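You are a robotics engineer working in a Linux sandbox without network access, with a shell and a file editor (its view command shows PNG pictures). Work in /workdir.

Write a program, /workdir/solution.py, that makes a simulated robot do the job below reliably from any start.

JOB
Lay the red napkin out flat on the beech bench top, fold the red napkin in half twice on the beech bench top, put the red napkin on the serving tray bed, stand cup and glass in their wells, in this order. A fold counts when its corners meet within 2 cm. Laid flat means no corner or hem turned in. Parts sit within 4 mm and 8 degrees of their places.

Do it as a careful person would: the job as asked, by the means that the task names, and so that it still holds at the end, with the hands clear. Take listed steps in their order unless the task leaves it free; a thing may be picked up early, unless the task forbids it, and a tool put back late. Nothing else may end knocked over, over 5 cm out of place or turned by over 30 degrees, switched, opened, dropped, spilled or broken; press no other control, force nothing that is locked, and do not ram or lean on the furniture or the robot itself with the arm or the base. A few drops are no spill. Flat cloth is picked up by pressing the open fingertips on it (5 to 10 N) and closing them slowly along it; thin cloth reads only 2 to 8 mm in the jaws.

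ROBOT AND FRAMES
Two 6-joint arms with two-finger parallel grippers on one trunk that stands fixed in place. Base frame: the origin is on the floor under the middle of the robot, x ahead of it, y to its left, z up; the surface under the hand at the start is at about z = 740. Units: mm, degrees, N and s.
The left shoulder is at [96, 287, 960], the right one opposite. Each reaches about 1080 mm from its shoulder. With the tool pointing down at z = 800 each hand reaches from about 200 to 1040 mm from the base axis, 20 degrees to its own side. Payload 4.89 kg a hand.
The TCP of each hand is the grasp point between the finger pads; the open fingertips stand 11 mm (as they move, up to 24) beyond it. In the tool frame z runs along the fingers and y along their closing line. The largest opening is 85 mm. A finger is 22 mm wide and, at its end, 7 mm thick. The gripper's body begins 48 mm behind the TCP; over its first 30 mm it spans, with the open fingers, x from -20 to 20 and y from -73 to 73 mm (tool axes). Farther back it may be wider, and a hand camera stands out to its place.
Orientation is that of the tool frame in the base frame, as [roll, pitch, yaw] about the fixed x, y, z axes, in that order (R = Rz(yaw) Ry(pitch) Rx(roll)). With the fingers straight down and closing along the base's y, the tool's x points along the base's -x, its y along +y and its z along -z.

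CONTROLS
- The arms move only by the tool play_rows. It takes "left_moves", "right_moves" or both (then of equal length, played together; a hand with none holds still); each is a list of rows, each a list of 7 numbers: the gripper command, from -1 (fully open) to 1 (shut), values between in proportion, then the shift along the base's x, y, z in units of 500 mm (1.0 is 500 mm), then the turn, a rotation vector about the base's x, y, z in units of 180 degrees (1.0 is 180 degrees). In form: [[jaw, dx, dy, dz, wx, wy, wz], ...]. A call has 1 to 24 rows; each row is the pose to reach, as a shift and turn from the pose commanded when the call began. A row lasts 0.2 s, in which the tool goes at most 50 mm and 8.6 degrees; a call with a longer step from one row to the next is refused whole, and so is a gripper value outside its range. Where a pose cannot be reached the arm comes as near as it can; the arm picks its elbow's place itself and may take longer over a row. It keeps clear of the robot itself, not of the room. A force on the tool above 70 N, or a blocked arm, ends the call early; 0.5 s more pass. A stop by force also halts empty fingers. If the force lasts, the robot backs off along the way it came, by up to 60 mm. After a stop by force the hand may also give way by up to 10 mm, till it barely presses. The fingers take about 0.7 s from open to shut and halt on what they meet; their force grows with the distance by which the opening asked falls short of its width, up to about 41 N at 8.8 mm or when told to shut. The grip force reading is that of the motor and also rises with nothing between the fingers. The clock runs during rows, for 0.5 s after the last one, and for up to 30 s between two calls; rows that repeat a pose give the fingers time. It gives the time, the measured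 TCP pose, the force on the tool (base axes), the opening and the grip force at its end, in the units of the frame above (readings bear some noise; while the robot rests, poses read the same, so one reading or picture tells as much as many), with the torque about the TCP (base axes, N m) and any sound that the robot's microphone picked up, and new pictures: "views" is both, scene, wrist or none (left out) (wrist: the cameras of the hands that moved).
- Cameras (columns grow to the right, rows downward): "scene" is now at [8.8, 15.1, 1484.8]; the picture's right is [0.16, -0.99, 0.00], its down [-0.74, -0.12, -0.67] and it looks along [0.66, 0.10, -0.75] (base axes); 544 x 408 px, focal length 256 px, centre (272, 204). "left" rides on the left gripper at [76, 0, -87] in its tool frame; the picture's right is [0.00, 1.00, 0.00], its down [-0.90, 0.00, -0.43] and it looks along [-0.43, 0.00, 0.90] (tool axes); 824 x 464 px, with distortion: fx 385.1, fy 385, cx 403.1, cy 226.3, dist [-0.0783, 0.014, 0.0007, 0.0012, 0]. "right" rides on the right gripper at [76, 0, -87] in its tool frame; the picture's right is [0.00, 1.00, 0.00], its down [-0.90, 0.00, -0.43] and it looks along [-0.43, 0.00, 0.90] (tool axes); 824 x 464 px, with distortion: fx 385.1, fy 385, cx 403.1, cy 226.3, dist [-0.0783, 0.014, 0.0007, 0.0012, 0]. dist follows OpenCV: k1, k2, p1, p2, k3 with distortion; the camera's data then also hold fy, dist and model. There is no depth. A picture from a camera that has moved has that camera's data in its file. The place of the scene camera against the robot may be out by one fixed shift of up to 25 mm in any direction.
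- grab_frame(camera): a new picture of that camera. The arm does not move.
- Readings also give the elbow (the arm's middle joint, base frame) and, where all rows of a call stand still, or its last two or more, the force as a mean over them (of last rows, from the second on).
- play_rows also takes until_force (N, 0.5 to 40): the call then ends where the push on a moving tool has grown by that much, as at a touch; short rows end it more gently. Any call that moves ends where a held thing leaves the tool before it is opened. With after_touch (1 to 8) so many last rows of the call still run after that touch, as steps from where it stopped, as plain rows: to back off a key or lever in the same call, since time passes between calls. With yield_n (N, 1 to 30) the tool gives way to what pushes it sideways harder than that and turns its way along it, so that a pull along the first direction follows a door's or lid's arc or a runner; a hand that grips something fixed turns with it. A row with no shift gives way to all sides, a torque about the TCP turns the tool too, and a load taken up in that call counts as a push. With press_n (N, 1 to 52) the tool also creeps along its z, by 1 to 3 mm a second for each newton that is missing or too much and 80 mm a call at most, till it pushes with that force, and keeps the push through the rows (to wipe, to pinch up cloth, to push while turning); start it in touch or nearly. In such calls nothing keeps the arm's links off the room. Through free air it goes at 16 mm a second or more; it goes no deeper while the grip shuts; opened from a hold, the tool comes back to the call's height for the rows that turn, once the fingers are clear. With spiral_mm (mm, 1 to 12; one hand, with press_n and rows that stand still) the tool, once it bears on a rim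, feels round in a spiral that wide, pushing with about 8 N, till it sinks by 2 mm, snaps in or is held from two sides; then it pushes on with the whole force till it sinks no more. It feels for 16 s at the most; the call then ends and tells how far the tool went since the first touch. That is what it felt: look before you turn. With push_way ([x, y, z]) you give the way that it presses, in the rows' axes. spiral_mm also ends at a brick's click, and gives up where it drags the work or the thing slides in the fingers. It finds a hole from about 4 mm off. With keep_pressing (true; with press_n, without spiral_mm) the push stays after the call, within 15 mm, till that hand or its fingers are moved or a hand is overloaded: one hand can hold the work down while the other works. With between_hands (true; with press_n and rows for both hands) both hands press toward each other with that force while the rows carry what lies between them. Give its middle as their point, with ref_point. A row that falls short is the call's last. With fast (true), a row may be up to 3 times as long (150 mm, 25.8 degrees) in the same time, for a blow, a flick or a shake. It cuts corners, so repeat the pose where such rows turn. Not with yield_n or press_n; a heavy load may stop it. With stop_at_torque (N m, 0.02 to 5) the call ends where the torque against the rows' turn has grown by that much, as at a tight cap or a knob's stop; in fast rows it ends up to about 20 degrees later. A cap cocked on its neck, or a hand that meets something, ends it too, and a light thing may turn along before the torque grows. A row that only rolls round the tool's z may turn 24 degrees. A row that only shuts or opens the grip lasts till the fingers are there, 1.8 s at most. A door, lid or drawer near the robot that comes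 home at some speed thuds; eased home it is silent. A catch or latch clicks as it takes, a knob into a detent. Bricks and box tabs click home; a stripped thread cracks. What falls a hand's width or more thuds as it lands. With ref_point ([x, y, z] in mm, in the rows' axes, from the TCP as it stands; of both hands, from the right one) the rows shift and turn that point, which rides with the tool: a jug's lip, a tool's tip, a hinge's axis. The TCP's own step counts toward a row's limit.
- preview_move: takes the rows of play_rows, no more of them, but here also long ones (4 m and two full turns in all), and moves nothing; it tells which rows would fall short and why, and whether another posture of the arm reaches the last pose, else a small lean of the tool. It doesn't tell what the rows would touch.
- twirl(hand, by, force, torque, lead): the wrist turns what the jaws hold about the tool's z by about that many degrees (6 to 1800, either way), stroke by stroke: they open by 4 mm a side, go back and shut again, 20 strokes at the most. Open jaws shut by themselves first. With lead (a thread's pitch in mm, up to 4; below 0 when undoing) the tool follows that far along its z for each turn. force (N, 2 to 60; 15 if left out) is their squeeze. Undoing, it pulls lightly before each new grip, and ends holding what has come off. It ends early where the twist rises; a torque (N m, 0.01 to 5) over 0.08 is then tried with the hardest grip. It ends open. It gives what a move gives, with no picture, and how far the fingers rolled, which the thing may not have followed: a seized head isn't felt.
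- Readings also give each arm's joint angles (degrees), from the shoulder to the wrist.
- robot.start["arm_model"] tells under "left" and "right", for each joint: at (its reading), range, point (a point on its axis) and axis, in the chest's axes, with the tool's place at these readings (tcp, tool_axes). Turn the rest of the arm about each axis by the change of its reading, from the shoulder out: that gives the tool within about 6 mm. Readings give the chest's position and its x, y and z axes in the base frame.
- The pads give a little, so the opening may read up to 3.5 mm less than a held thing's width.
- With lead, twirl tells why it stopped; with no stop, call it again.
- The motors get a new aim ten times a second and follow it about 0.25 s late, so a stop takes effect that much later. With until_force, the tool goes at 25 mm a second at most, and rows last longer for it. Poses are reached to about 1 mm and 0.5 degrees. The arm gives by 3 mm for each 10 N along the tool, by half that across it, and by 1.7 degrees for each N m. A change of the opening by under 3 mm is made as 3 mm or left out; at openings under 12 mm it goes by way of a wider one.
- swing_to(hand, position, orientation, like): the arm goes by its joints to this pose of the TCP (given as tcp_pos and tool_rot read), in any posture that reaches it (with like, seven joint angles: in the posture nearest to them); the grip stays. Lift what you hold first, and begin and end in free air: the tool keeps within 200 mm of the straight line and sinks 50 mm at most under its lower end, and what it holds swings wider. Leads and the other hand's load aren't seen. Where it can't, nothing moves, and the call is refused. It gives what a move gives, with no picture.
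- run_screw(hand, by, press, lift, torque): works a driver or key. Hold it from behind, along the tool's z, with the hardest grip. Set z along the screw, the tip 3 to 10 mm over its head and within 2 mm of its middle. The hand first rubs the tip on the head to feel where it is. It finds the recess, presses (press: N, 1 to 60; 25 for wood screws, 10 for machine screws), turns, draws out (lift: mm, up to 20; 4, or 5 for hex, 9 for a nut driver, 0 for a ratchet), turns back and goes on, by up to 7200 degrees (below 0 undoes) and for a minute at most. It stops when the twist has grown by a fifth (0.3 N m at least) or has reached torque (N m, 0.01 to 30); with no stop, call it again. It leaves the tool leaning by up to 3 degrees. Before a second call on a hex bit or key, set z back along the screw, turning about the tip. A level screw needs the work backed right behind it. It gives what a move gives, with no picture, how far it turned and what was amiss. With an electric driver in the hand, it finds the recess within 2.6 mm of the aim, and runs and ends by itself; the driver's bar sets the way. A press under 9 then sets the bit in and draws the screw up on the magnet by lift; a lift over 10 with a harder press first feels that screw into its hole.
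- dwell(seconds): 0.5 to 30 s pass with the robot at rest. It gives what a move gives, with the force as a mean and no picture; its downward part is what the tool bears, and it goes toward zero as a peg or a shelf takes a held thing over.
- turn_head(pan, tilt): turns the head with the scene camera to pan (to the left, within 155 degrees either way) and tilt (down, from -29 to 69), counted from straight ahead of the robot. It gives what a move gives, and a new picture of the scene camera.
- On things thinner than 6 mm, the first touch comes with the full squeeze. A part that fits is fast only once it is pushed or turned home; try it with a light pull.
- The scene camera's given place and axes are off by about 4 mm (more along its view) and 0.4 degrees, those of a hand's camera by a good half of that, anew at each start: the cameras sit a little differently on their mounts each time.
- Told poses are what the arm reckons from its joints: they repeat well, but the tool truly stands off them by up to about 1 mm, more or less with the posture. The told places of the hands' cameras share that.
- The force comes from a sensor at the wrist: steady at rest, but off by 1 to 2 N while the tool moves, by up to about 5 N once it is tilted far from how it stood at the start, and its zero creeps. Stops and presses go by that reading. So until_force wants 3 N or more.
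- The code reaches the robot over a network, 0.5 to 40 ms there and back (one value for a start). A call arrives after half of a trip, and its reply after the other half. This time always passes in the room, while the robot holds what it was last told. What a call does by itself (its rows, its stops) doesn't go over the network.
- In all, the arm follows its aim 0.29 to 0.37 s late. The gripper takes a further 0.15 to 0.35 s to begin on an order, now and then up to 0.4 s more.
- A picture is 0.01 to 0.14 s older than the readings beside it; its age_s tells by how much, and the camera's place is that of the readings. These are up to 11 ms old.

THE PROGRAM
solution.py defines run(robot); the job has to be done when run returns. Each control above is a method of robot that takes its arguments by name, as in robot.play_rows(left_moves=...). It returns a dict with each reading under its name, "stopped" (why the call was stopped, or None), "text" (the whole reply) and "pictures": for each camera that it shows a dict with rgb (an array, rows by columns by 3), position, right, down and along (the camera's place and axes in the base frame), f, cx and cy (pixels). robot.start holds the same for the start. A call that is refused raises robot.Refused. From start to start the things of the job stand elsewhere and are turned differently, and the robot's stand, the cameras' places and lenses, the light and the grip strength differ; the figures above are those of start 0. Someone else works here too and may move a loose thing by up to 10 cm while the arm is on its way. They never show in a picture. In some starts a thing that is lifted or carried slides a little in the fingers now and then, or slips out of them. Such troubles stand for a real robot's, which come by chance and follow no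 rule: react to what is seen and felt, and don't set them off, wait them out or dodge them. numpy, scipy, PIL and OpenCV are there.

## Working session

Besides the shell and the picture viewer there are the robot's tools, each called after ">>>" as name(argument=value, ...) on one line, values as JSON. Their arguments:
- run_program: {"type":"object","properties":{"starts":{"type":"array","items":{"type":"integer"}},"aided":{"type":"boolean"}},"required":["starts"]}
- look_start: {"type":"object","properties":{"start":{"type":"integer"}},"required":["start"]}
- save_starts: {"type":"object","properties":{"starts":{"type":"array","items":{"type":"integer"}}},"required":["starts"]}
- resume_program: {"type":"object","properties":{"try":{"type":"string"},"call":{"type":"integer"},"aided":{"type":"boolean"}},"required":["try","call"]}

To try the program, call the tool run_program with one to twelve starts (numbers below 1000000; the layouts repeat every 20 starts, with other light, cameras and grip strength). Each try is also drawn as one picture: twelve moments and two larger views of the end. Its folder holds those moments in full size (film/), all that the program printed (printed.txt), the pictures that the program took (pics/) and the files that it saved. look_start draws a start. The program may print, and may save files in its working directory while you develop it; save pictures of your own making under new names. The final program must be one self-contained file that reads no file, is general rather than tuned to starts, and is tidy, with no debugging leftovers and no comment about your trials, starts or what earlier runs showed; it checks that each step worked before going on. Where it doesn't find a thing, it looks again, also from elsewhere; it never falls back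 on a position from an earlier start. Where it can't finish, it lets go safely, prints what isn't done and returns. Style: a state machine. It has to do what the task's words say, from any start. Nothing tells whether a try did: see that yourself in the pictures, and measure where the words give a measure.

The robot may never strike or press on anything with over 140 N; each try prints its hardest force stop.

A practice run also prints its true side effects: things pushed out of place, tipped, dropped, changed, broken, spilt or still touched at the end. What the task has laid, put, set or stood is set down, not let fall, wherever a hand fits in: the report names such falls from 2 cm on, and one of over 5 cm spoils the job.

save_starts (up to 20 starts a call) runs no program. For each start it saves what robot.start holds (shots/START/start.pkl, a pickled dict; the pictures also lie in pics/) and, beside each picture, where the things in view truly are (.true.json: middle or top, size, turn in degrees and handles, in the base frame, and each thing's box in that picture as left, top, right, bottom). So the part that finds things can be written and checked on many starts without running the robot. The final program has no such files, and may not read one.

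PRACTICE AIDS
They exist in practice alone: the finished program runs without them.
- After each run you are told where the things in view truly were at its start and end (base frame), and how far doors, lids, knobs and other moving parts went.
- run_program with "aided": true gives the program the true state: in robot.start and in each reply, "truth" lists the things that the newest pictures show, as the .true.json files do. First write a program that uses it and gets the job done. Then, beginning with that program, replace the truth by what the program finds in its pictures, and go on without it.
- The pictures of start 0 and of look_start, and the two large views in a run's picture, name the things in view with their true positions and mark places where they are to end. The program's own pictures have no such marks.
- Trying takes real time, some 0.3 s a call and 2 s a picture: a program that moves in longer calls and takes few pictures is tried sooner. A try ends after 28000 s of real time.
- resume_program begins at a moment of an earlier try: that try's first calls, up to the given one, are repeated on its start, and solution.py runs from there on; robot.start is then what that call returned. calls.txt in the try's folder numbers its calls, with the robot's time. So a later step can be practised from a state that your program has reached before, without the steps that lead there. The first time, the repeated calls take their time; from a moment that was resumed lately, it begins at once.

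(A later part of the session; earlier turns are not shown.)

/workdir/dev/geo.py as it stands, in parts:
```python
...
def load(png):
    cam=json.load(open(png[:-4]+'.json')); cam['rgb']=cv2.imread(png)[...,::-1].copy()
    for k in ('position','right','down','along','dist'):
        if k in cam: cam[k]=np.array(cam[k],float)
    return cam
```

```bash
cd /workdir; cat src/b_vision.py
```

```text
# ------------------------------------------------------------------ pictures and maps

# Mixtures of the logarithms of red, green and blue; all but the first ignore the light's strength.
GREY, TAN, WARM, ORANGE, RED = np.float32([[0.3, 0.4, 0.3], [1, -1, 0], [1, 0, -1], [0, 1, -1], [1, -2, 1]])


class Grid:
    """A level raster over the bench; rows run along x and columns along y."""

    def __init__(self, low, high, cell):
        self.low, self.cell = np.asarray(low, float), cell
        self.shape = tuple(np.ceil((np.asarray(high) - self.low) / cell).astype(int))

    @classmethod
    def around(cls, xy, half, cell):
        return cls(np.asarray(xy[:2]) - half, np.asarray(xy[:2]) + half, cell)

    def xy(self, index):
        return self.low + np.asarray(index, float) * self.cell

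    def points(self):
        return self.xy(np.moveaxis(np.indices(self.shape), 0, -1))

    def sample(self, image, xy, outside=0.0):
        index = np.moveaxis((np.asarray(xy) - self.low) / self.cell, -1, 0)
        return ndimage.map_coordinates(image, index.reshape(2, -1), np.float32, order=1,
                                       cval=outside).reshape(index.shape[1:])

    def blur(self, image, mm):
        return cv2.GaussianBlur(image.astype(np.float32), (0, 0), mm / self.cell)

    def spread(self, image, mask, mm):
        """The local mean of the image over the mask, carried on to where the mask is not."""
        shrink = max(1.0, mm / self.cell / 3)
        small = [cv2.resize(np.float32(part), None, fx=1 / shrink, fy=1 / shrink, interpolation=cv2.INTER_AREA)
                 for part in (image * mask, mask)]
        total, share = [ndimage.gaussian_filter(part, mm / self.cell / shrink) + 1e-3 * part.mean()
                        for part in small]
        return cv2.resize(total / (share + 1e-12), self.shape[::-1])

    def peak(self, image):
        return self.xy(np.unravel_index(np.argmax(image), self.shape))

    def morph(self, mask, operation, mm):
        size = 2 * max(1, round(mm / self.cell)) + 1
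        disc = cv2.getStructuringElement(cv2.MORPH_ELLIPSE, (size, size))
        return cv2.morphologyEx(mask.astype(np.uint8), operation, disc) > 0

    def depth(self, mask, border=True):
        """How far each cell of the mask lies from what is not in it."""
        padded = np.pad(mask, 1, constant_values=not border).astype(np.uint8)
        return cv2.distanceTransform(padded, cv2.DIST_L2, 5)[1:-1, 1:-1] * self.cell

    def outline(self, mask):
        contours = cv2.findContours(mask.astype(np.uint8), cv2.RETR_EXTERNAL, cv2.CHAIN_APPROX_NONE)[0]
        return self.xy(max(contours, key=cv2.contourArea)[:, 0, ::-1])

    def area(self, mask):
        return float(mask.sum() * self.cell ** 2)


class Picture:
    """A hand camera's picture, with the parts that show the robot itself marked as hidden."""

    def __init__(self, data, mounting=np.zeros(4)):
        self.rgb = np.asarray(data["rgb"], np.float32)
        self.axes = np.array([data["right"], data["down"], data["along"]], float)
        self.origin = data["position"] + mounting[:2] @ self.axes[:2]
        self.axes = cv2.Rodrigues(np.array([mounting[3], -mounting[2], 0.0]))[0] @ self.axes
        self.focus = np.array([data["f"], data.get("fy", data["f"])])
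        self.centre = np.array([data["cx"], data["cy"]], float)
        self.lens = data.get("dist", [0.0] * 5)
        self.clear = np.ones(self.rgb.shape[:2], np.uint8)

    def project(self, points):
        seen = (points - self.origin) @ self.axes.T
        x, y = np.moveaxis(np.clip(seen[..., :2] / np.maximum(seen[..., 2:], 1.0), -1.6, 1.6), -1, 0)
        k1, k2, p1, p2, k3 = self.lens
        r2 = x * x + y * y
        gain = 1 + r2 * (k1 + r2 * (k2 + r2 * k3))
        bent = np.stack([x * gain + 2 * p1 * x * y + p2 * (r2 + 2 * x * x),
                         y * gain + p1 * (r2 + 2 * y * y) + 2 * p2 * x * y], -1)
        return bent * self.focus + self.centre

    def hide_fingers(self, gap):
        height, width = self.clear.shape
        inner, top = 1.75 * gap - 14, 258 + 0.2 * gap
        for side in (-1, 1):
            shape = [(inner, top), (inner + 65, top), (inner + 140, top + 75), (inner + 340, height),
                     (inner, height)]
            cv2.fillPoly(self.clear, [np.int32([(self.centre[0] + side * u, v) for u, v in shape])], 0)

    def hide_arm(self, arm):
        for centre, radius in zip(*arm.spheres()):
            distance = (centre - self.origin) @ self.axes[2]
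            if distance > 0.6 * norm(centre - self.origin):
                size = self.focus[0] * (radius + 12) * norm(centre - self.origin) / distance ** 2
                cv2.circle(self.clear, tuple(self.project(centre).astype(int).tolist()), int(size), 0, -1)

    def on_plane(self, xy, height):
        """The colours at these points of a level plane, and a weight that is 0 where they are unseen."""
        points = np.dstack([xy, np.full(xy.shape[:2], BENCH_Z + height)])
        pixels = self.project(points).astype(np.float32)
        colours = cv2.remap(self.rgb, pixels, None, cv2.INTER_LINEAR, borderMode=cv2.BORDER_REPLICATE)
        room = cv2.distanceTransform(np.pad(self.clear, 1), cv2.DIST_L2, 3)[1:-1, 1:-1]
        room = np.clip(cv2.remap(room, pixels, None, cv2.INTER_LINEAR) - 2, 0, 30) / 30
        return colours, room * (300 / np.linalg.norm(points - self.origin, axis=-1)) ** 3


class Map:
    """Pictures laid onto one level plane, as logarithms of their colours."""

    def __init__(self, pictures, grid, height):
        views = [picture.on_plane(grid.points(), height) for picture in pictures]
        self.views = [(np.log(colours + 6), weight ** 3) for colours, weight in views if weight.any()]
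        self.total = sum((weight for _, weight in self.views), np.zeros(grid.shape))
        self.grid, self.seen = grid, self.total > 0

    def blend(self, feature):
        """A feature, worked out for each picture alone and averaged in favour of the nearest."""
        parts = (feature(logs, weight > 0) * weight for logs, weight in self.views)
        return sum(parts, np.zeros(self.grid.shape)) / np.where(self.seen, self.total, 1.0)

    def mix(self, amounts):
        return self.blend(lambda logs, seen: logs @ amounts)

    def contrast(self, mm):
        """Brightness against that of the surroundings."""
        return self.blend(lambda logs, seen: logs @ GREY - self.grid.spread(logs @ GREY, seen, mm))

    def dark_lines(self):
        size = 2 * round(4 / self.grid.cell) + 1
        return self.blend(lambda logs, seen: ndimage.black_tophat(logs @ GREY, size))


# ------------------------------------------------------------------ bench, tray, cup and glass

class Bench:
    """The bench top: the rectangle ahead of the robot over which the tan colour lasts."""

    def __init__(self, pictures):
        grid = Grid((160, -760), (1320, 1100), 4.0)
        view = Map(pictures, grid, 0.0)
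        xs, ys = grid.points()[:, 0, 0], grid.points()[0, :, 1]
        tan = view.mix(TAN) * (view.mix(RED) < 0.25)

        def ends(places, band, inside):
            middle = np.searchsorted(places, inside)
            for way in (-1, 1):
                part = band[middle::way]
                drop = np.argmax(np.r_[np.median(part[:-5] - part[5:], axis=1) > 0.07, True])
                yield places[middle] + way * grid.cell * (drop + 3.5)

        near, far = ends(xs, (tan + 0.25 * view.mix(GREY))[:, (ys > -280) & (ys < 680)], 740)
        right, left = ends(ys, tan[(xs > near + 20) & (xs < near + 600)].T, 100)
        self.low, self.high = np.array([near, right]), np.array([far, left])
        if np.any(self.high - self.low < (500, 900)):
            raise Setback("the bench top was not made out")

    def depth(self, xy):
        return np.minimum(xy - self.low, self.high - xy).min(-1)

    def grid(self, cell):
        return Grid(self.low, self.high, cell)


class Tray:
    """The serving tray; its first axis points from the bed to the wells."""
    HALF, HEIGHT, FLOOR, BED = np.array([165.0, 125.0]), 14.0, 6.0, (-42.0, 0.0)
    BED_HALF, LABELS = 115.0, ((84.0, 58.0), (84.0, -58.0))

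    def __init__(self, centre, yaw):
        self.centre, self.yaw = np.array(centre, float), yaw
        self.axes = np.array([heading(yaw), heading(yaw + 90)])

    def at(self, local):
        return self.centre + np.asarray(local) @ self.axes

    def distance(self, xy):
        beyond = np.abs((xy - self.centre) @ self.axes.T) - self.HALF
        return np.linalg.norm(np.maximum(beyond, 0), axis=-1) + np.minimum(beyond.max(-1), 0)

    @classmethod
    def find(cls, pictures, bench):
        """Fits a rectangle that is darker inside along all its border, with lettering at one end."""
        grid = bench.grid(4.0)
        view = Map(pictures, grid, cls.HEIGHT)
        slopes = np.float32([view.blend(lambda logs, seen: np.gradient(logs @ GREY, axis=k)) for k in (0, 1)])
        slopes /= np.hypot(np.hypot(*slopes), 0.1)
        lettering = grid.blur(np.clip(view.contrast(5), 0, 0.4), 8)
        stencil, guesses = Grid.around((0, 0), 222, 4.0).points() + 2, []
        for yaw in range(0, 180, 2):
            distance = cls((0, 0), yaw).distance(stencil)
            border = np.exp(-(distance / 5) ** 2)
            score = sum(cv2.filter2D(slope, -1, np.float32(normal * border / border.sum() / grid.cell),
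                                     borderType=cv2.BORDER_CONSTANT)
                        for slope, normal in zip(slopes, np.gradient(distance)))
            for tray in (cls(grid.peak(score), yaw), cls(grid.peak(score), yaw + 180)):
                guesses.append((score.max() + 2 * grid.sample(lettering, tray.at(cls.LABELS)).min(), tray))
        score, tray = max(guesses, key=lambda guess: guess[0])
        log('  tray score', round(score, 2), max(g[0] for g in guesses if abs(wrap(g[1].yaw - tray.yaw)) > 20).round(2))  #dev
        if score < 0.3:
            raise Setback("the tray was not found")
        return tray


def trace_circle(grid, image, radius, near, within, gain=None, strict=True):
    """The centre of the circle along which the image, or the given function of its outward slope,
    is greatest; None if too little of it is round."""
    rays = heading(np.arange(0, 360, 5.0)).T
    radii = radius + np.arange(-4, 4.1, 0.25)

    def response(centres, radii):
        points = centres[..., None, None, :] + rays[:, None] * radii[:, None]
        if gain is None:
            return grid.sample(image, points)
        outward = rays[:, None] * 0.75
        return gain(grid.sample(image, points + outward) - grid.sample(image, points - outward))

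    centres = Grid.around(near, within, 1.0).points().reshape(-1, 2)
    scores = np.sqrt(np.maximum(response(centres, np.array([radius])), 0)).mean((1, 2))
    centre = centres[np.argmax(scores)]
    found = radii[np.argmax(response(centre, radii), axis=1)]
    terms = np.c_[rays, np.ones(len(rays))]
    fit = optimize.least_squares(lambda q: terms @ q - found, [0, 0, radius], loss="cauchy", f_scale=0.4)
    log('  circle', radius, fit.x.round(2), 'round', np.mean(np.abs(fit.fun) < 0.9).round(2))  #dev
    if np.mean(np.abs(fit.fun) < 0.9) > (0.55 if strict else 0.35) and abs(fit.x[2] - radius) < (2 if strict else 4):
        return centre + fit.x[:2]
    return None


class Vessel:
    """The cup or the glass: its rim, its well in the tray and where it was seen last."""

    def __init__(self, name, radius, height, well, well_radius):
        self.name, self.radius, self.height = name, radius, height
        self.well, self.well_radius = well, well_radius
        self.xy, self.handle, self.floor = None, None, 0.0
        self.parked = self.served = False

    def trace_well(self, picture, near):
        grid = Grid.around(near, 65, 0.5)
        grey = grid.blur(Map([picture], grid, Tray.HEIGHT).mix(GREY), 0.5)
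        return trace_circle(grid, grey, self.well_radius, near, 28, lambda slope: slope)


class Cup(Vessel):
    def __init__(self):
        super().__init__("cup", 28.0, 55.0, (119.0, 58.0), 19.2)

    def search(self, pictures, grid, allowed):
        orange = grid.blur(np.minimum(Map(pictures, grid, 0.8 * self.height).mix(ORANGE), 1.0), 16)
        orange = (orange - np.median(orange)) * allowed
        return grid.peak(orange) if orange.max() > 0.15 else None

    def trace(self, picture, near, strict=True):
        grid = Grid.around(near, 80, 0.5)
        view = Map([picture], grid, self.floor + self.height)
        tints = [grid.blur(view.mix(amounts), 0.5) for amounts in (TAN, ORANGE)]
        orange = np.minimum(np.hypot(*[tint - np.median(tint[view.seen]) for tint in tints]), 0.35)
        centre = trace_circle(grid, orange, self.radius, near, 27, lambda slope: -slope, strict)
        if strict and centre is not None:
            angles = np.arange(0, 360, 3.0)
            spokes = centre + heading(angles).T[:, None] * np.arange(32, 44)[:, None]
            self.handle = angles[np.argmax(grid.sample(orange, spokes).mean(1))]
        return centre


class Glass(Vessel):
    def __init__(self):
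        super().__init__("glass", 24.3, 76.0, (119.0, -58.0), 23.5)

    def search(self, pictures, grid, allowed):
        """A dark ring that is dark in each of its eighths."""
        lines = grid.blur(np.minimum(Map(pictures, grid, self.height).dark_lines(), 0.5), 1.5)
        stencil = Grid.around((0, 0), 20.5 * grid.cell, grid.cell).points() + grid.cell / 2
        ring = np.abs(np.linalg.norm(stencil, axis=-1) - self.radius) < 1.5
        eighth = np.floor(np.arctan2(stencil[..., 1], stencil[..., 0]) * 4 / np.pi) % 8
        arcs = [np.float32(ring & (eighth == k)) for k in range(8)]
        score = np.sort([cv2.filter2D(lines, -1, arc / arc.sum()) for arc in arcs], axis=0)[1] * allowed
        log('  glass score', score.max().round(3), (score * (np.linalg.norm(grid.points() - grid.peak(score), axis=-1) > 60)).max().round(3))  #dev
        return grid.peak(score) if score.max() > 0.07 else None

    def trace(self, picture, near, strict=True):
        grid = Grid.around(near, 65, 0.5)
        lines = grid.blur(Map([picture], grid, self.floor + self.height).dark_lines(), 0.7)
        return trace_circle(grid, lines, self.radius, near, 27, strict=strict)


# ------------------------------------------------------------------ the napkin

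class Cloth:
    """The napkin's outline: what is red, with the white stripes that adjoin it."""

    def __init__(self, pictures, bench, grid, height=2.0):
        self.grid = grid
        view = Map(pictures, grid, height)
        self.on_bench = bench.depth(grid.points()) > 3
        self.seen = view.seen & self.on_bench
        self.red = view.mix(RED) > 0.45
        mask = grid.morph(view.blend(self.likeness) > 0.5, cv2.MORPH_CLOSE, 2) & self.seen
        mask = grid.morph(ndimage.binary_fill_holes(mask), cv2.MORPH_OPEN, 1)
        labels, count = ndimage.label(mask)
        reds = ndimage.sum(self.red, labels, range(1, count + 1))
        if not count or reds.max() * grid.cell ** 2 < 1500:
            raise Setback("the napkin is not in view")
        self.mask = labels == 1 + np.argmax(reds)
        self.area, self.outline = grid.area(self.mask), grid.outline(self.mask)
        self.centre = grid.points()[self.mask].mean(0)

    def likeness(self, logs, seen):
        """0 on the ground and 1 on the cloth."""
        grid, seen = self.grid, seen & self.on_bench
        red = grid.morph((logs @ RED > 0.45) & seen, cv2.MORPH_OPEN, 3)
        if not red.any():
            return np.zeros(grid.shape)
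        away = grid.depth(~red, border=False)
        ground = seen & (away > 18)
        ground &= ~grid.morph(logs @ ORANGE > np.median(logs[ground] @ ORANGE) + 0.25, cv2.MORPH_DILATE, 5)
        base = grid.spread(logs @ RED, ground, 25)
        reddish = (logs @ RED - base) / np.maximum(grid.spread(logs @ RED, red, 15) - base, 0.5)
        pale = (grid.spread(logs @ WARM, ground, 25) - logs @ WARM) / 0.36
        bright = (logs[..., 2] - grid.spread(logs[..., 2], red, 15)) / 0.8
        on_dark = grid.spread(logs[..., 1], ground, 25) < grid.spread(logs[..., 1], red, 15) + 0.35
        white = np.where(on_dark, bright - 0.15, np.minimum(pale, bright))
        return (np.clip(1.25 * reddish - 0.125, 0, 1) + np.clip(1.25 * white - 0.125, 0, 1)) * (away < 20)

    def unseen_edge(self):
        """The points of the outline beyond which the napkin may go on out of view."""
        blind = self.grid.morph(self.on_bench & ~self.seen, cv2.MORPH_DILATE, 5)
        return self.outline[self.grid.sample(np.float32(blind), self.outline, outside=1.0) > 0.5]

    def outward(self, xy, radius=40.0):
        """The direction in which the cloth ends at this point of its outline."""
        points = self.grid.points()[self.mask]
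        return unit(xy - points[np.linalg.norm(points - xy, axis=1) < radius].mean(0))

    def border(self, xy, inward):
        """Where the line through xy in this direction first meets the cloth, as the mean over a finger's width."""
        line = xy + np.arange(-250, 250, 0.5)[:, None] * inward
        lines = line + np.arange(-10, 11, 2.5)[:, None, None] * left_of(inward)
        inside = self.grid.sample(np.float32(self.mask), lines) > 0.5
        firsts = inside.argmax(1)[inside.any(1)]
        return line[int(np.median(firsts))] if len(firsts) else xy

    def corner(self, near, first, second):
        """The corner near this point from which the cloth spreads in these two directions."""
        side = self.border(near + 45 * first, second)
        end = self.border(side + 25 * second, first)
        return end + second * ((self.border(end + 22 * first, second) - end) @ second)

    def flap(self):
        """The tips to either side of the outline's deepest notch, the nearer one first; None without a notch."""
        hull = cv2.convexHull(np.float32(self.outline))
        depths = [cv2.pointPolygonTest(hull, point.tolist(), True) for point in self.outline]
        notch, tips = self.outline[np.argmax(depths)], cv2.approxPolyDP(hull, 9, True)[:, 0].astype(float)
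        ends = min(zip(tips, np.roll(tips, 1, 0)), key=lambda e: abs((notch - e[0]) @ left_of(unit(e[1] - e[0]))))
        return sorted(ends, key=lambda tip: norm(tip - notch)) if max(depths) > 15 else None

    def has_moved_in(self, picture):
        """Whether this picture's red matches the napkin's clearly better some way off than in place."""
        view = Map([picture], self.grid, 2.0)
        seen = view.seen & self.on_bench
        now = np.float32(np.where(view.mix(RED) > 0.45, 1, -1) * seen)
        reach = int(110 / self.grid.cell)
        before = np.pad(np.float32(np.where(self.red & self.mask, 1, -1)), reach, constant_values=-1)
        agreement = cv2.matchTemplate(before, now, cv2.TM_CCORR) * self.grid.cell ** 2 / 2
        near = int(6 / self.grid.cell)
        in_place = agreement[reach - near:reach + near + 1, reach - near:reach + near + 1].max()
        log('  gain', round(agreement.max() - in_place), 'wrong', round(self.grid.area(seen) / 2 - in_place))  #dev
        return agreement.max() - in_place > 1500


class Quad:
    """An outline taken as four sides; side k runs anticlockwise from corner k to the next."""

    def __init__(self, cloth):
        outline = cloth.outline
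        if cv2.contourArea(np.float32(outline), oriented=True) < 0:
            outline = outline[::-1]
        yaw = cv2.minAreaRect(np.float32(outline))[2]
        ends = [np.argmax(outline @ heading(yaw + 45 + 90 * k)) for k in range(4)]
        self.tips = outline[ends]
        self.edges = [outline[(a + np.arange((b - a) % len(outline) + 1)) % len(outline)]
                      for a, b in zip(ends, np.roll(ends, -1))]
        self.corners = np.array([self.meeting(k) for k in range(4)])
        self.bluntness = cdist(self.corners, outline).min(1)
        self.sides = np.linalg.norm(np.roll(self.corners, -1, 0) - self.corners, axis=1)
        self.diagonals = np.linalg.norm(self.corners[:2] - self.corners[2:], axis=1)
        middles = [edge[len(edge) // 7:len(edge) - len(edge) // 7] for edge in self.edges]
        self.dents = np.array([((edge - self.corners[k]) @ left_of(self.along(k))).max()
                               for k, edge in enumerate(middles)])
        self.area, self.centre = cloth.area, self.corners.mean(0)

    def meeting(self, k):
        """Where the sides would meet if they ran on straight to this corner."""
        normals, offsets = [], []
        for edge in (self.edges[k - 1], self.edges[k]):
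            distance = np.linalg.norm(edge - self.tips[k], axis=1)
            points = edge[(distance > 12) & (distance < 70)]
            if len(points) < 10:
                return self.tips[k]
            line = cv2.fitLine(np.float32(points), cv2.DIST_FAIR, 0, 0.01, 0.01).ravel()
            normals.append(left_of(line[:2]))
            offsets.append(normals[-1] @ line[2:])
        return np.linalg.solve(normals, offsets) if abs(np.linalg.det(normals)) > 0.4 else self.tips[k]

    def corner(self, k):
        return self.corners[k % 4]

    def along(self, k):
        return unit(self.corner(k + 1) - self.corner(k))

    def on_side(self, k, share=0.5):
        """The outline's point across from this share of the way along a side."""
        aim = self.corner(k) + share * (self.corner(k + 1) - self.corner(k))
        edge, inward = self.edges[k % 4] - aim, left_of(self.along(k))
        near = np.argsort(np.abs(edge @ self.along(k)))[:15]
        return aim + inward * np.median(edge[near] @ inward)
```

```bash
cd /workdir/src; for f in x_*.py; do echo "$f: $(ls -l --time-style=+%d_%H:%M $f | awk '{print $6}') $(grep -hE '^\s*(def |class |#|""")' $f | tr -s ' ' | tr '\n' ' ' | cut -c1-170)"; done | sort -k2; ls ../dev | tr '\n' ' '; cat x_go.py ../dev/st.py ../dev/q.py
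```

```text
x_f1.py: 26_18:32 def run(robot): 
x_p1.py: 26_18:38 def run(robot): 
x_p2.py: 26_18:42 def run(robot): 
x_s1.py: 26_18:50 def looking(xy,height,yaw,back=25.0): def run(robot):  def note(): 
x_f2.py: 26_19:01 def run(robot): 
x_f3.py: 26_19:12 def run(robot): 
x_f4.py: 26_19:15 def quad(H,tag): def run(robot): 
x_f5.py: 26_19:18 def run(robot): 
x_g1.py: 26_19:31 def run(robot): 
x_common.py: 26_19:50 class Picture:  def __init__(s,d): s.d=d def pinch(H,spots,opening,force,dg=15,z=5): def go(H,goals,height=150): def spots_of(a,b,inset): def lay(H,hands,d,v,back,views=N
x_f6.py: 26_19:50 def short(op): return 13.0*(op/85.0)**2.4 def run(robot):  def at(h,o,z): 
x_g2.py: 26_19:52 def looking(xy,height,yaw,back=25.0): def run(robot): 
x_z1.py: 26_20:05 def run(robot):  def way(pts,step=25,**k): H.move({h:[within_reach(h,shifted(at_height(P[h],z),u*s)) for s,z in pts] for h in HANDS},step=step,**k) 
x_g3.py: 26_20:13 def looking(xy,height,yaw,back=25.0): def run(robot): 
x_c1.py: 26_20:26 def run(robot): 
x_m1.py: 26_22:02 def setup(robot, low, high, tray): def oc(H): def closeup(J,xy,tag,hand,yaws,h=170,ahead=0): def run(robot): 
x_base.py: 26_23:22 class Exp(Job):  def oc(self,tag):  def upto(self,state,stops):  def quick(self):  def run(self):  def pull(self,a,b,force,hold,press=10,most=40): def run(robot): 
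x_i1.py: 26_23:22 def experiment(self): 
x_e1.py: 26_23:46 def experiment(E,H): 
x_e2.py: 26_23:50 def pat(E,H,hand,at,inward,depth,back=25,z=0.5,gap=0.0,press=0,wide=True,lean=0):  """fingertip face comes to `at`+depth*inward""" def rel(E,tag,c,u,w): def experiment(E,
x_e3.py: 27_00:04 def experiment(E,H): 
x_h.py: 27_00:10 def _p(self): def jaw_pose(xy,z,yaw,tilt,g): def crop(H,name,hands=HANDS): def drag(E,H,spots,goals,press=4): def face_grip(E,H,xe,ys,L,tag='',pics=True): def carry(E,H,g
x_e4.py: 27_00:10 def experiment(E,H): 
x_e5.py: 27_00:15 def experiment(E,H): 
x_r.py: 27_00:19 class Exp(Job):  def setup(self, low, high, tray):  def oc(self,tag,quiet=False):  def shot(self,name,xy=None,height=380,half=220,px=520):  def pull(self,a,b,force,hold,p
x_e6.py: 27_00:19 def experiment(E,H): 
x_k1.py: 27_00:30 def experiment(E,H): 
x_k2.py: 27_00:34 def experiment(E,H): 
x_k.py: 27_00:41 def arrange(grips,mid,z,turn,tilt=0,extra=0,keep=0): def through(H,stages,step,**k): H.move({h:[s[h] for s in stages] for h in HANDS},step=step,**k) def edge_lay(E,g,leng
x_n.py: 27_03:28 def rel(E,tag,mid): def close(E,names,op,f,mid): def experiment(E,H): 
x_o.py: 27_03:37 def rel(E,tag,mid): def standing(p,op,up=0.0): def tolerant(f): def stroke(H,names,o1,o2,f): def squeeze(H,names,free): def experiment(E,H): 
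x_q.py: 27_03:49 def rel(E,tag,mid=(0,0)): def tolerant(f): def keep(E,name,half,px=500): def see(E,name,height,half,cell=1.0): def begin(E): def pinch2(E,g,ops,f,free): def dent(E): def 
x_s.py: 27_04:16 def rel(E,tag,mid=(0,0),only=None): def tolerant(f): def crop(H,h): def keep(E,name,half,px=500): def see(E,name,height,half,cell=1.0): def begin(E): def arch(E,g,op,to,f
x_t.py: 27_04:36 def ready(E,h,p,op): def close_on(E,h,op,to,f=6): def scoop_poses(h,edge,n,side,a,gap,d,end): def take_edge(E,tip,u,v,ids): def fold2(E,oc): def experiment(E,H): 
x_w.py: 27_04:56 def end_marks(E,h,near,u,v,inside=(30,30)):  """corner of the outline near this point: u, v point inward along the two sides""" def take_edge(E,tip,u,v,ids): def fold2(E,
x_y.py: 27_05:07 def peel_pose(C,u,v,G,q0,beta,tilt,yaw): def fold2(E,oc): def experiment(E,H): 
x_u.py: 27_05:07 def rel(E,tag,mid=(0,0),only=None): def tolerant(f): def crop(H,h): def keep(E,name,half,px=500): def see(E,name,height,half,cell=1.0): def begin(E): 
x_v.py: 27_05:19 def free_corner(E,h,near,inward): def fold1(E):  def diff(tag): def experiment(E,H): 
x_z.py: 27_05:19 def to_edge(E): def fold2(E,oc):  def P(d,z,g): # lower fingertip d inside the hem at height z def experiment(E,H): 
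x_go.py: 27_05:36 def run(robot): 
a.txt b.txt cat.py cr.py cs.py cz.py dm.py e1.py e10.py e11.py e2.py e3.py e4.py e5.py e6.py e7.py e8.py e9.py ed.py fa.py geo.py hp.py hr.py k1.py lg.py lg.sh lib0.py m.png m1.png m2.png mont.py nap.png o1.txt o2.txt p1.py p2.py p3.py pk.py pm.py pp.py pq.py q q.py rr.sh scene0.png scene1.png sm.py sn.py st.py t1.py t10.py t11.py t12.py t13.py t14.py t15.py t2.py t3.py t4.py t5.py t6.py t7.py t8.py t9.py tw.py vt.py 
def run(robot):
    V.update(variant()); J=Job(robot); low,high,tr=V['layout']
    b=Bench.__new__(Bench); b.low,b.high=np.array(low,float),np.array(high,float); Arm.walls=b.high
    J.layout=Layout(b,Tray(tr[:2],tr[2]),(J.cup,J.glass)); J.calibrated=set(HANDS)
    for v,xy in zip(J.layout.vessels,V['vessels']): v.xy=np.array(xy,float); v.parked=True
    for h,m in zip(HANDS,V['mount']): J.hands.mounting[h]=np.r_[m[:2],np.radians(m[2:])]
    J.napkin_xy=np.array(V['at'],float); J.picks=1; J.folds=V.get('folds',0); J.doubling,J.strip_goal=plan_folds(J.layout)
    if 'cc' in V: J.closed_corner=heading(V['cc'])
    J.run(getattr(J,V.get('from','look_at_napkin')))
from q import queue
S5=dict(layout=[[382,-346],[1170,850],[686.6,371.6,264]],line=[[609.1,-16.7],[431.1,-16.3]])
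def Q(base,*vs): queue([{**base,**v} for v in vs])
S5['mount']=[[-1.9,0.8,0.2,0.3],[0.1,-1.0,0.0,0.1]]
S5['spine']=[[615,151],[618,-205]]
G5=dict(layout=S5['layout'],mount=S5['mount'],vessels=[[442.4,463.9],[442.5,613.7]],at=[587,-22],limit=600,setbacks=2)
import os,json,shutil
def queue(vs):
    shutil.rmtree('/workdir/dev/q',ignore_errors=True); os.makedirs('/workdir/dev/q'); os.chmod('/workdir/dev/q',0o777)
    for i,v in enumerate(vs): json.dump(v,open(f'/workdir/dev/q/{i:03d}.todo','w'))
```

```bash
cd /workdir/src; cat x_i1.py x_e1.py x_k1.py x_k2.py | cut -c1-260; sed -n 14,42p x_k.py | cut -c1-240; ls ../runs | tr '\n' ' ' | cut -c1-200
```

```text
def experiment(self):
    self.quick(); st=self.inspect
    for _ in range(3):
        st=self.upto(st,('relay','square_up','first_fold','pick_tip'))
        if st.__name__!='relay' or self.relays>=2: break
        st=st()
    oc=self.oc('flat')[:,:2]
    if V.get('wait'): self.hands.call('dwell',seconds=30); self.hands.call('dwell',seconds=30)
    for line in V.get('lines',[]):
        oc=self.oc('before')[:,:2]
        a,b={'13':(oc[1],oc[3]),'02':(oc[0],oc[2]),'a':((oc[0]+oc[1])/2,(oc[0]+oc[3])/2),'b':((oc[2]+oc[1])/2,(oc[2]+oc[3])/2)}[line]
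        u=unit(a-b); self.pull(a-28*u,b+28*u,V['force'],V['hold'])
    self.inspect(); self.oc('ironed')
    st=self.first_fold()
    if st.__name__=='check_first_fold':
        st(); self.second_fold()()
Exp.experiment=experiment
def experiment(E,H):
    oc=E.oc('start'); E.shot('s0')
    for (i,j,force,hold) in V['pulls']:
        u=unit(oc[i]-oc[j]); oc=E.pull(oc[i]-30*u,oc[j]+30*u,force,hold,press=12,most=60,stride=6)
    E.shot('s1')
def experiment(E,H):
    E.oc('start'); relay_far(E); E.shot('re'); fold1(E); E.shot('f1'); look(E,380,1.0)
def experiment(E,H):
    E.oc('start'); fold2(E); wide_shot(E,'f2')
    return min((nearest_yaw(h,pose(xy,0,bearing(closing)+t)) for t in (90,-90)),key=lambda p:abs(p[3]+turn/2-Arm(h,p).azimuth))
def look(E,h=430,cell=1.5):
    E.cloth=E.see_napkin(height=h,cell=cell); q=Quad(E.cloth); log('quad',round(q.area/NAPKIN**2,3),'sides',q.sides,'diag',q.diagonals,'blunt',q.bluntness,'dents',q.dents); return q
def facing(q,way): return int(np.argmin([left_of(q.along(k))@way for k in range(4)]))
def relay_far(E,y=0):
    q=look(E); k=facing(q,np.array([1,0])); n=left_of(q.along(k)); s=V.get('side',42)/q.sides[k]
    pts=sorted([q.on_side(k,t)+12*n for t in (s,1-s)],key=lambda p:-p[1])
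    g={h:best_grip(h,p,n) for h,p in zip(HANDS,pts)}; E.pinch(g,40)
    return edge_lay(E,g,330,y,30,wrap(90-bearing(pts[0]-pts[1])),40,'RE',lift=[(0,100),(150*n,250),(300*n,365)],extra=V.get('x0',0))
def fold1(E,y=0):
    q=look(E); k=facing(q,np.array([0,1])); a,b=q.on_side(k),q.on_side(k+2); u=unit(b-a); i=V.get('in1',14)
    g={'left':best_grip('left',a+i*u,left_of(u)),'right':best_grip('right',b-i*u,left_of(u))}; E.pinch(g,V.get('op1',44),9)
    oc=edge_lay(E,g,175,y,V.get('m1',40),wrap(90-bearing(a-b)),30,'F1',extra=V.get('x1',0),tilt=V.get('t1',20))
    pairs(oc,'F1'); return oc
def pairs(oc,tag):
    D=cdist(oc,oc); log('R',tag,np.sort(D[np.triu_indices(4,1)]).round(0),(oc-oc.mean(0)).round().astype(int).tolist() if tag=='F2' else '')
def fold2(E,y=0):
    H=E.hands; q=look(E,380,1.0); k=facing(q,np.array([1,0])); a,b=q.on_side(k),q.on_side(k+2); u=unit(b-a)
    pa,pb=a+V.get('ins',18)*u,b-V.get('inh',40)*u
    le=V.get('lean',12); g={'left':nearest_yaw('left',pose(pa,0,bearing(u),le*u),prefer=-170),'right':nearest_yaw('right',pose(pb,0,bearing(-u),-le*u))}
    log('grips',g,clearance(*g.values()))
    op=V.get('op2',76); H.travel({h:at_height(p,HOVER) for h,p in g.items()},gap=op)
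    H.move({h:[at_height(p,7)] for h,p in g.items()},step=25.0)
    H.grip(HANDS,[op]*5+list(np.arange(op-V.get('cs',15),11,-V.get('cs',15)))+[V.get('ask',0)]*5,press_n=V.get('f2',10)); show(H,'pinched'); H.holding={h:'napkin' for h in HANDS}; E.oc('pinched')
    oc=edge_lay(E,g,175,y,V.get('m2',50),wrap(90-bearing(a-b)),30,'F2',extra=V.get('x2',0),tilt=V.get('t2',20))
    pairs(oc,'F2'); return oc
def wide_shot(E,name,half=150,px=440):
    g=Grid.around(E.napkin_xy,half,2*half/px); m=Map([E.view(E.napkin_xy,330)],g,4.)
    im=np.dstack([np.exp(m.mix(np.float32(v)))-6 for v in np.eye(3)[::-1]]).clip(0,255).astype(np.uint8); cv2.imwrite(name+'.png',im[::-1,::-1])
002_start0 003_start7 003_start9 004_start2 004_start22 004_start27 004_start29 004_start7 004_start9 005_start9 006_start9 007_start9 008_start9 009_start9 010_start9 011_start9 012_start109 012_star
```

```bash
cd /workdir/dev; python3 fa.py 098 2>&1 | cut -c1-220 | head -70; cat fa.py | head -40
```

```text
--- 2000
      fold1 lengths [323.7 313.2] widths [180.2 155.8] share 0.426 blunt [ 3.3 10.2 3. 5.7] dents [ 8.8 9.7 -0.8 1.3] overhang -70 slant -87
FOLD1 t250.8 top-bottom near (  1,  3,  1) z 7.0 far ( 36, 39,  2) z 3.0
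      fold1 lengths [358.4 366. ] widths [176. 171.5] share 0.488 blunt [6.5 4. 2.3 0.9] dents [11.4 5.6 3. 7.1] overhang -62 slant -90
FOLD1 t483.0 top-bottom near (  1,  7,  2) z 3.0 far ( -0,  1,  1) z 4.0
      fold1 lengths [354. 364.5] widths [163.6 163.6] share 0.462 blunt [0.5 0.4 0.7 2. ] dents [-3.5 0.5 5.8 3.8] overhang 42 slant -28
FOLD1 t500.8 top-bottom near (-11, -1, 28) z -1.0 far (  1,  2,  1) z 4.0
corner L2 (  2,  1,  1) L3 (-334, -5, 37) L4 (-331, -0, 32) L1 moved (  0,  0,  0)
both   L2 (  0,  1,  1) L3 (-328,  6, 41) L4 (-326, 11, 36) L1 moved ( -5,  5,  1)
near   L2 (  1,  0,  2) L3 (-46, -3, 69) L4 (-41,  1, 66) L1 moved ( -4,  6,  0)
      drift [-2.1 10.8]
down   L2 (  2,  1,  1) L3 (-26, -1, 44) L4 (-18,  2, 40) L1 moved ( -1, 12, -3)
      fold2 sides [187.2 167.7 185.8 164.9] share 0.253 blunt [3.3 7.1 5.8 0.4] dents [-0.6 11.1 3.6 2.6]
FOLD2  L2 ( -9, -6, -1) L3 (-26,-11, 25) L4 ( -2,-17, 18) L1 moved (-14,-12, -1)
      fold2 sides [181.3 162.9 182.8 168.2] share 0.247 blunt [3.4 8.9 5.5 1.1] dents [0.3 9.7 1.8 2.7]
FOLD2  L2 (-10, -8, -1) L3 (-32,-11,  5) L4 ( -8,-23,  0) L1 moved (-14,-12, -1)
      fold2 sides [183.1 178.8 171.1 165.2] share 0.245 blunt [5.3 0.8 6.5 3.6] dents [-0.6 6.9 12.9 8.5]
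SERVED raw L2 [  3. -12.  -1.] L3 [ -3. -34.   7.] L4 [ 18. -24.  -1.]
--- 2001
      fold1 lengths [364.1 362.9] widths [174.7 179. ] share 0.507 blunt [13.3 6.4 1.9 0.7] dents [12. 5.3 4.4 9.9] overhang -66 slant 91
FOLD1 t269.5 top-bottom near (  0,  9, -4) z 5.0 far (  4,  2, -1) z 1.0
      fold1 lengths [354. 360.4] widths [180.9 180.9] share 0.487 blunt [11.3 0.4 3.2 0.8] dents [ 8.8 -3.2 5.8 8.5] overhang 40 slant 28
FOLD1 t289.4 top-bottom near ( -7,  1, 13) z -4.0 far ( -0, 11, -4) z 4.0
      fold1 lengths [354. 361.3] widths [180.8 180.8] share 0.487 blunt [11.4 0.1 3.5 1.3] dents [ 8.5 -3.3 5.8 8.8] overhang 40 slant 28
FOLD1 t320.5 top-bottom near ( -7,  1, 13) z -4.0 far ( -0, 11, -4) z 4.0
      fold1 lengths [354. 361.9] widths [181. 181.] share 0.487 blunt [11.5 0.3 3.4 1.7] dents [ 8.7 -3.2 5.8 9. ] overhang 39 slant 28
FOLD1 t351.2 top-bottom near ( -7,  1, 13) z -4.0 far ( -0, 11, -4) z 4.0
--- 2002
      fold1 lengths [362.3 362.4] widths [180.7 170. ] share 0.503 blunt [13.3 0.7 2.5 3.2] dents [16.8 4.6 1.1 6.6] overhang -48 slant -89
FOLD1 t253.8 top-bottom near (  0,  9,  3) z 4.0 far (  3,-14, -4) z 1.0
      fold1 lengths [354. 365.9] widths [180.7 180.7] share 0.49 blunt [2.5 1.6 2.3 2.5] dents [-5.3 11.4 5.5 2.6] overhang 50 slant -30
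FOLD1 t271.1 top-bottom near ( -5,  3, 29) z 7.0 far (  5,-15, -1) z 1.0
corner L2 (  5,-15, -2) L3 (-334,-16, 22) L4 (-338,-19, 22) L1 moved (  0,  0,  0)
both   L2 (  4,-15, -2) L3 (-335, -1, 31) L4 (-339, -4, 31) L1 moved (  0,  0,  0)
near   L2 (  4,-15, -2) L3 (-49,-10, 57) L4 (-37,-12, 59) L1 moved (  0,  0,  0)
      drift [2.6 2.5]
down   L2 (  2,-16, -1) L3 (-15, -6, 29) L4 ( -3,-10, 31) L1 moved ( -0, -1, -1)
      fold2 sides [192.7 170.6 191. 161.6] share 0.252 blunt [ 6.9 11. 7.9 0.8] dents [-2.6 9. 8.6 6.5]
FOLD2  L2 (  4,-16, -1) L3 (  8, -1,  1) L4 (  5,-19,  2) L1 moved (  2,  2, -1)
      fold2 sides [188.5 169. 186.8 161.3] share 0.25 blunt [ 7.9 13.4 6.1 1.5] dents [-3.3 6. 9.1 6. ]
FOLD2  L2 (  4,-16,  0) L3 ( 12, -1,  0) L4 (  7,-20,  0) L1 moved (  2,  2, -2)
      fold2 sides [172.9 170. 195.3 151.7] share 0.252 blunt [ 0.4 10.7 3.4 0.9] dents [2. 4.8 1. 3. ]
SERVED raw L2 [-15.  -6.   0.] L3 [  8. -17.   0.] L4 [-27. -10.   0.]
--- 2003
      fold1 lengths [356.8 368.8] widths [177.4 170.4] share 0.508 blunt [10.4 0.4 4.6 4.4] dents [10.2 6.1 6.1 10.9] overhang -65 slant -90
FOLD1 t253.0 top-bottom near (  1,  6,  2) z 5.0 far (  6, -5, -3) z 1.0
      fold1 lengths [354. 368.4] widths [174.8 174.8] share 0.487 blunt [2.5 0.4 2.2 3.7] dents [-3.5 7.1 5.9 4.6] overhang 50 slant -29
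FOLD1 t271.7 top-bottom near ( -6,  2, 22) z 1.0 far (  5, -5, -3) z 1.0
corner L2 (  6, -4, -3) L3 (-309, -7, 30) L4 (-311, -3, 25) L1 moved (  0,  0,  0)
both   L2 (  6, -4,  0) L3 (-307,  8, 39) L4 (-308, 12, 35) L1 moved ( -2, -0, -1)
near   L2 (  6, -4,  4) L3 (-66,  1, 60) L4 (-59,  2, 59) L1 moved ( -2, -0, -1)
      drift [-1.9 2.8]
down   L2 (  9, -6, -1) L3 (-37,  4, 34) L4 (-30,  4, 33) L1 moved ( -2, -0, -2)
      fold2 sides [183.3 169.8 186.1 165.7] share 0.248 blunt [ 3.9 10. 2.4 3.8] dents [3. 7.4 5.3 3.1]
FOLD2  L2 (  9, -6,  0) L3 (-21, -9, 28) L4 ( -9,-13, 17) L1 moved ( -4, -5, -3)
      fold2 sides [180.5 165.6 192. 169.6] share 0.249 blunt [1.1 9. 9.5 2.2] dents [2.1 8.3 5.4 2.8]
FOLD2  L2 (  9, -6,  0) L3 (-22,-17, 12) L4 (-13,-14,  3) L1 moved ( -4, -5, -3)
      fold2 sides [164.8 174.3 189.1 153.5] share 0.228 blunt [1.8 0.9 7.7 8.6] dents [ 4.7 3.8 3.6 11.3]
SERVED raw L2 [ 1. -6.  0.] L3 [-27.  10.  15.] L4 [-17.   7.   6.]
--- 2008
      fold1 lengths [359.5 362.7] widths [169.3 164.3] share 0.492 blunt [3. 2.6 0.5 0.3] dents [6.6 2.5 1.6 5.5] overhang -62 slant 87
FOLD1 t362.0 top-bottom near (  3, -5, 13) z 14.0 far (-10,  5, -4) z 4.0
      fold1 lengths [354. 364.9] widths [164.8 164.8] share 0.478 blunt [1.2 0.2 1. 1.2] dents [ 1.2 -4.2 3.1 5.7] overhang 47 slant 29
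FOLD1 t381.9 top-bottom near (  2, -8, 26) z -3.0 far ( -4, -6, 11) z 12.0
      fold1 lengths [354. 364.3] widths [164.9 164.9] share 0.478 blunt [1.2 0.3 1. 1. ] dents [ 1.6 -4.2 3. 5.1] overhang 47 slant 29
FOLD1 t411.8 top-bottom near (  2, -8, 26) z -3.0 far ( -4, -6, 11) z 12.0
      fold1 lengths [354. 363.9] widths [165. 165.] share 0.477 blunt [1.5 0.3 1.5 1.3] dents [ 0.7 -4.1 2.2 4.9] overhang 48 slant 29
FOLD1 t441.9 top-bottom near (  2, -8, 26) z -3.0 far ( -4, -6, 11) z 12.0
--- 2009
      fold1 lengths [351.7 365. ] widths [163.6 174.7] share 0.494 blunt [0.9 0.6 6.7 2.4] dents [13.3 7.5 6.9 2.9] overhang -69 slant -90
# fa.py run [starts]: fold errors per stage in the strip's own axes
import sys,glob,re,numpy as np
run=sys.argv[1]
def U(v): return v/np.linalg.norm(v)
for d in sorted(glob.glob(f'/workdir/runs/{run}_start*'),key=lambda d:int(d.split('start')[1])):
    s=d.split('start')[1]
    if len(sys.argv)>2 and s not in sys.argv[2:]: continue
    print('---',s); held=None
    for l in open(d+'/log.txt'):
        w=l.split()
        if l.startswith('fold1 lengths') or l.startswith('fold2 sides') or l.startswith('  drift'): print('     ',re.sub(r'\s+',' ',re.sub(r'corners \[\[.*\]\]','',l)).strip()[:150])
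        if not l.startswith('T ') or '[[' not in l: continue
        oc=np.array(eval(l[l.index('[['):l.index(']]')+2]),float); tag=w[1]
        if tag=='hang': held=list(np.argsort(-oc[:,2])[:2]); pair={a:[b for b in ((a+1)%4,(a+3)%4) if b not in held][0] for a in held}; ax=None
        if tag=='FOLD1':
            a,b=held
            if ax is None or True:
                if oc[a,0]>oc[b,0] and abs(oc[a,0]-oc[b,0])>60: a,b=b,a
                elif abs(oc[a,0]-oc[b,0])<=60 and oc[a,1]<oc[b,1]: a,b=b,a
                near,far=a,b; al=U((oc[b]+oc[pair[b]]-oc[a]-oc[pair[a]])[:2]); ac=np.array([-al[1],al[0]]); ac*=np.sign(ac[0]); ax=np.array([al,ac])
            f=lambda v:'(%3.0f,%3.0f,%3.0f)'%(*(ax@v[:2]),v[2])
            print(f'{tag} t{w[3]} top-bottom near',f(oc[near]-oc[pair[near]]),'z',oc[near,2]-740,'far',f(oc[far]-oc[pair[far]]),'z',oc[far,2]-740)
        if tag in('corner','both','near','down','FOLD2') and held:
            o=oc[pair[far]]
            if tag=='corner': o0=o.copy()
            print(f'{tag:6} L2',f(oc[far]-o),'L3',f(oc[near]-o),'L4',f(oc[pair[near]]-o),'L1 moved',f(o-o0))
        if tag=='SERVED':
            o=oc[pair[far]]; print('SERVED raw L2',oc[far]-o,'L3',oc[near]-o,'L4',oc[pair[near]]-o)
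```

```bash
cd /workdir/runs; for d in $(grep -l "^R F" */log.txt | xargs -n1 dirname); do echo "$d: $(grep -hE '^(variant|R F)' $d/log.txt | sed -E "s/'layout.*'spine': [^a-z]*//; s/'layout.*'line': [^a-z]*//" | tr '\n' ' ' | tr -s ' ' | cut -c1-230)"; done; sed -n 1,13p ../src/x_k.py | cut -c1-260
```

```text
064_start4: variant {} R F1 [ 11. 18. 340. 351. 358. 369.] 
068_start4: variant {} R F2 [ 4. 6. 8. 15. 16. 17.] [[-10, 6], [6, -2], [1, -6], [4, 2]] 
069_start4: variant {'t2': 0} R F2 [17. 18. 25. 25. 27. 37.] [[-12, 14], [13, -13], [-5, -12], [5, 11]] 
070_start4: variant {'op2': 64, 'inh': 30} R F2 [10. 14. 17. 60. 62. 74.] [[-35, 34], [21, -14], [4, -14], [10, -6]] 
def arrange(grips,mid,z,turn,tilt=0,extra=0,keep=0):
    c=middle_of(grips)
    return {h:within_reach(h,pose(np.asarray(mid)+turned((p[:2]-c)*(1+extra/2/norm(p[:2]-c)),turn),z,p[3]+turn,keep*turned(p[4:],turn)+(-tilt,0))) for h,p in grips.items()}
def through(H,stages,step,**k): H.move({h:[s[h] for s in stages] for h in HANDS},step=step,**k)
def edge_lay(E,g,length,y,margin,turn,op,tag,lift=None,extra=0,tilt=0,z=40):
    H=E.hands; xe=E.layout.bench.low[0]; c=middle_of(g); top=length+35
    st=[arrange(g,c+d,zz,0,keep=1) for d,zz in (lift or [(0,100),(0,top)])]; c=middle_of(st[-1]); goal=np.array([xe-25,y]); n=1+int(abs(turn)/15)
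    st+=[arrange(g,c+(goal-c)*k/n,top,turn*k/n,0,extra*k/n,min(1,2-2*k/n)) for k in range(1,n+1)]
    through(H,st,40); H.call('dwell',seconds=1); E.oc(tag+' hang')
    through(H,[arrange(g,goal,z+15,turn,0,extra)],30); H.call('dwell',seconds=V.get('rest',0.5)); E.oc(tag+' below')
    through(H,[arrange(g,(xe+60,y),z,turn,tilt,extra),arrange(g,(xe+length+margin-25,y),V.get('z2',25),turn,tilt,extra),arrange(g,(xe+length+margin,y),8,turn,tilt,extra)],V.get('speed',20)); E.oc(tag+' laid')
    E.release(HANDS,op); return E.oc(tag+' off')
def best_grip(h,xy,closing,turn=0):
```

```bash
cd /workdir; python3 - <<'E'
import json,glob
f=glob.glob('shots/0/*.true.json')[0] if glob.glob('shots/0/*.true.json') else glob.glob('shots/*/pics/*.true.json')[0]
t=json.load(open(f)); t=t['things'] if isinstance(t,dict) and 'things' in t else t
for x in t:
    if 'napkin' in x['name']: print(json.dumps(x)[:900])
E
ls runs/098_start2009; grep -v '^\s*$' runs/098_start2009/printed.txt | head -20; ls runs/098_start2009/*.json 2>/dev/null
```

```text
{"name": "red napkin", "centre": [781.0, -219.0, 747.0], "corners": [[675.0, -124.0, 754.0], [724.0, -333.0, 763.0], [945.0, -231.0, 745.0], [942.0, -159.0, 744.0]], "top_z": 781.0, "own_corners": [[744.0, -96.0, 741.0], [825.0, -270.0, 756.0], [796.0, -175.0, 753.0], [909.0, -223.0, 749.0]], "lies_open": 0.36, "box": [356, 157, 419, 206]}
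calls.txt
film
film.png
log.txt
pics
printed.txt
solution.py
open_heap: stopped: stopped in row 9 (left hand): the force on the tool passed its limit at 70 N (the readings are from after the stop); the commanded pose is now the measured one
serve_vessel: the cup has moved
serve_vessel: the cup is not where it was
serve_vessel: stopped: stopped in row 6 (left hand): the held thing left the tool; the commanded pose is now the measured one
Done.
```

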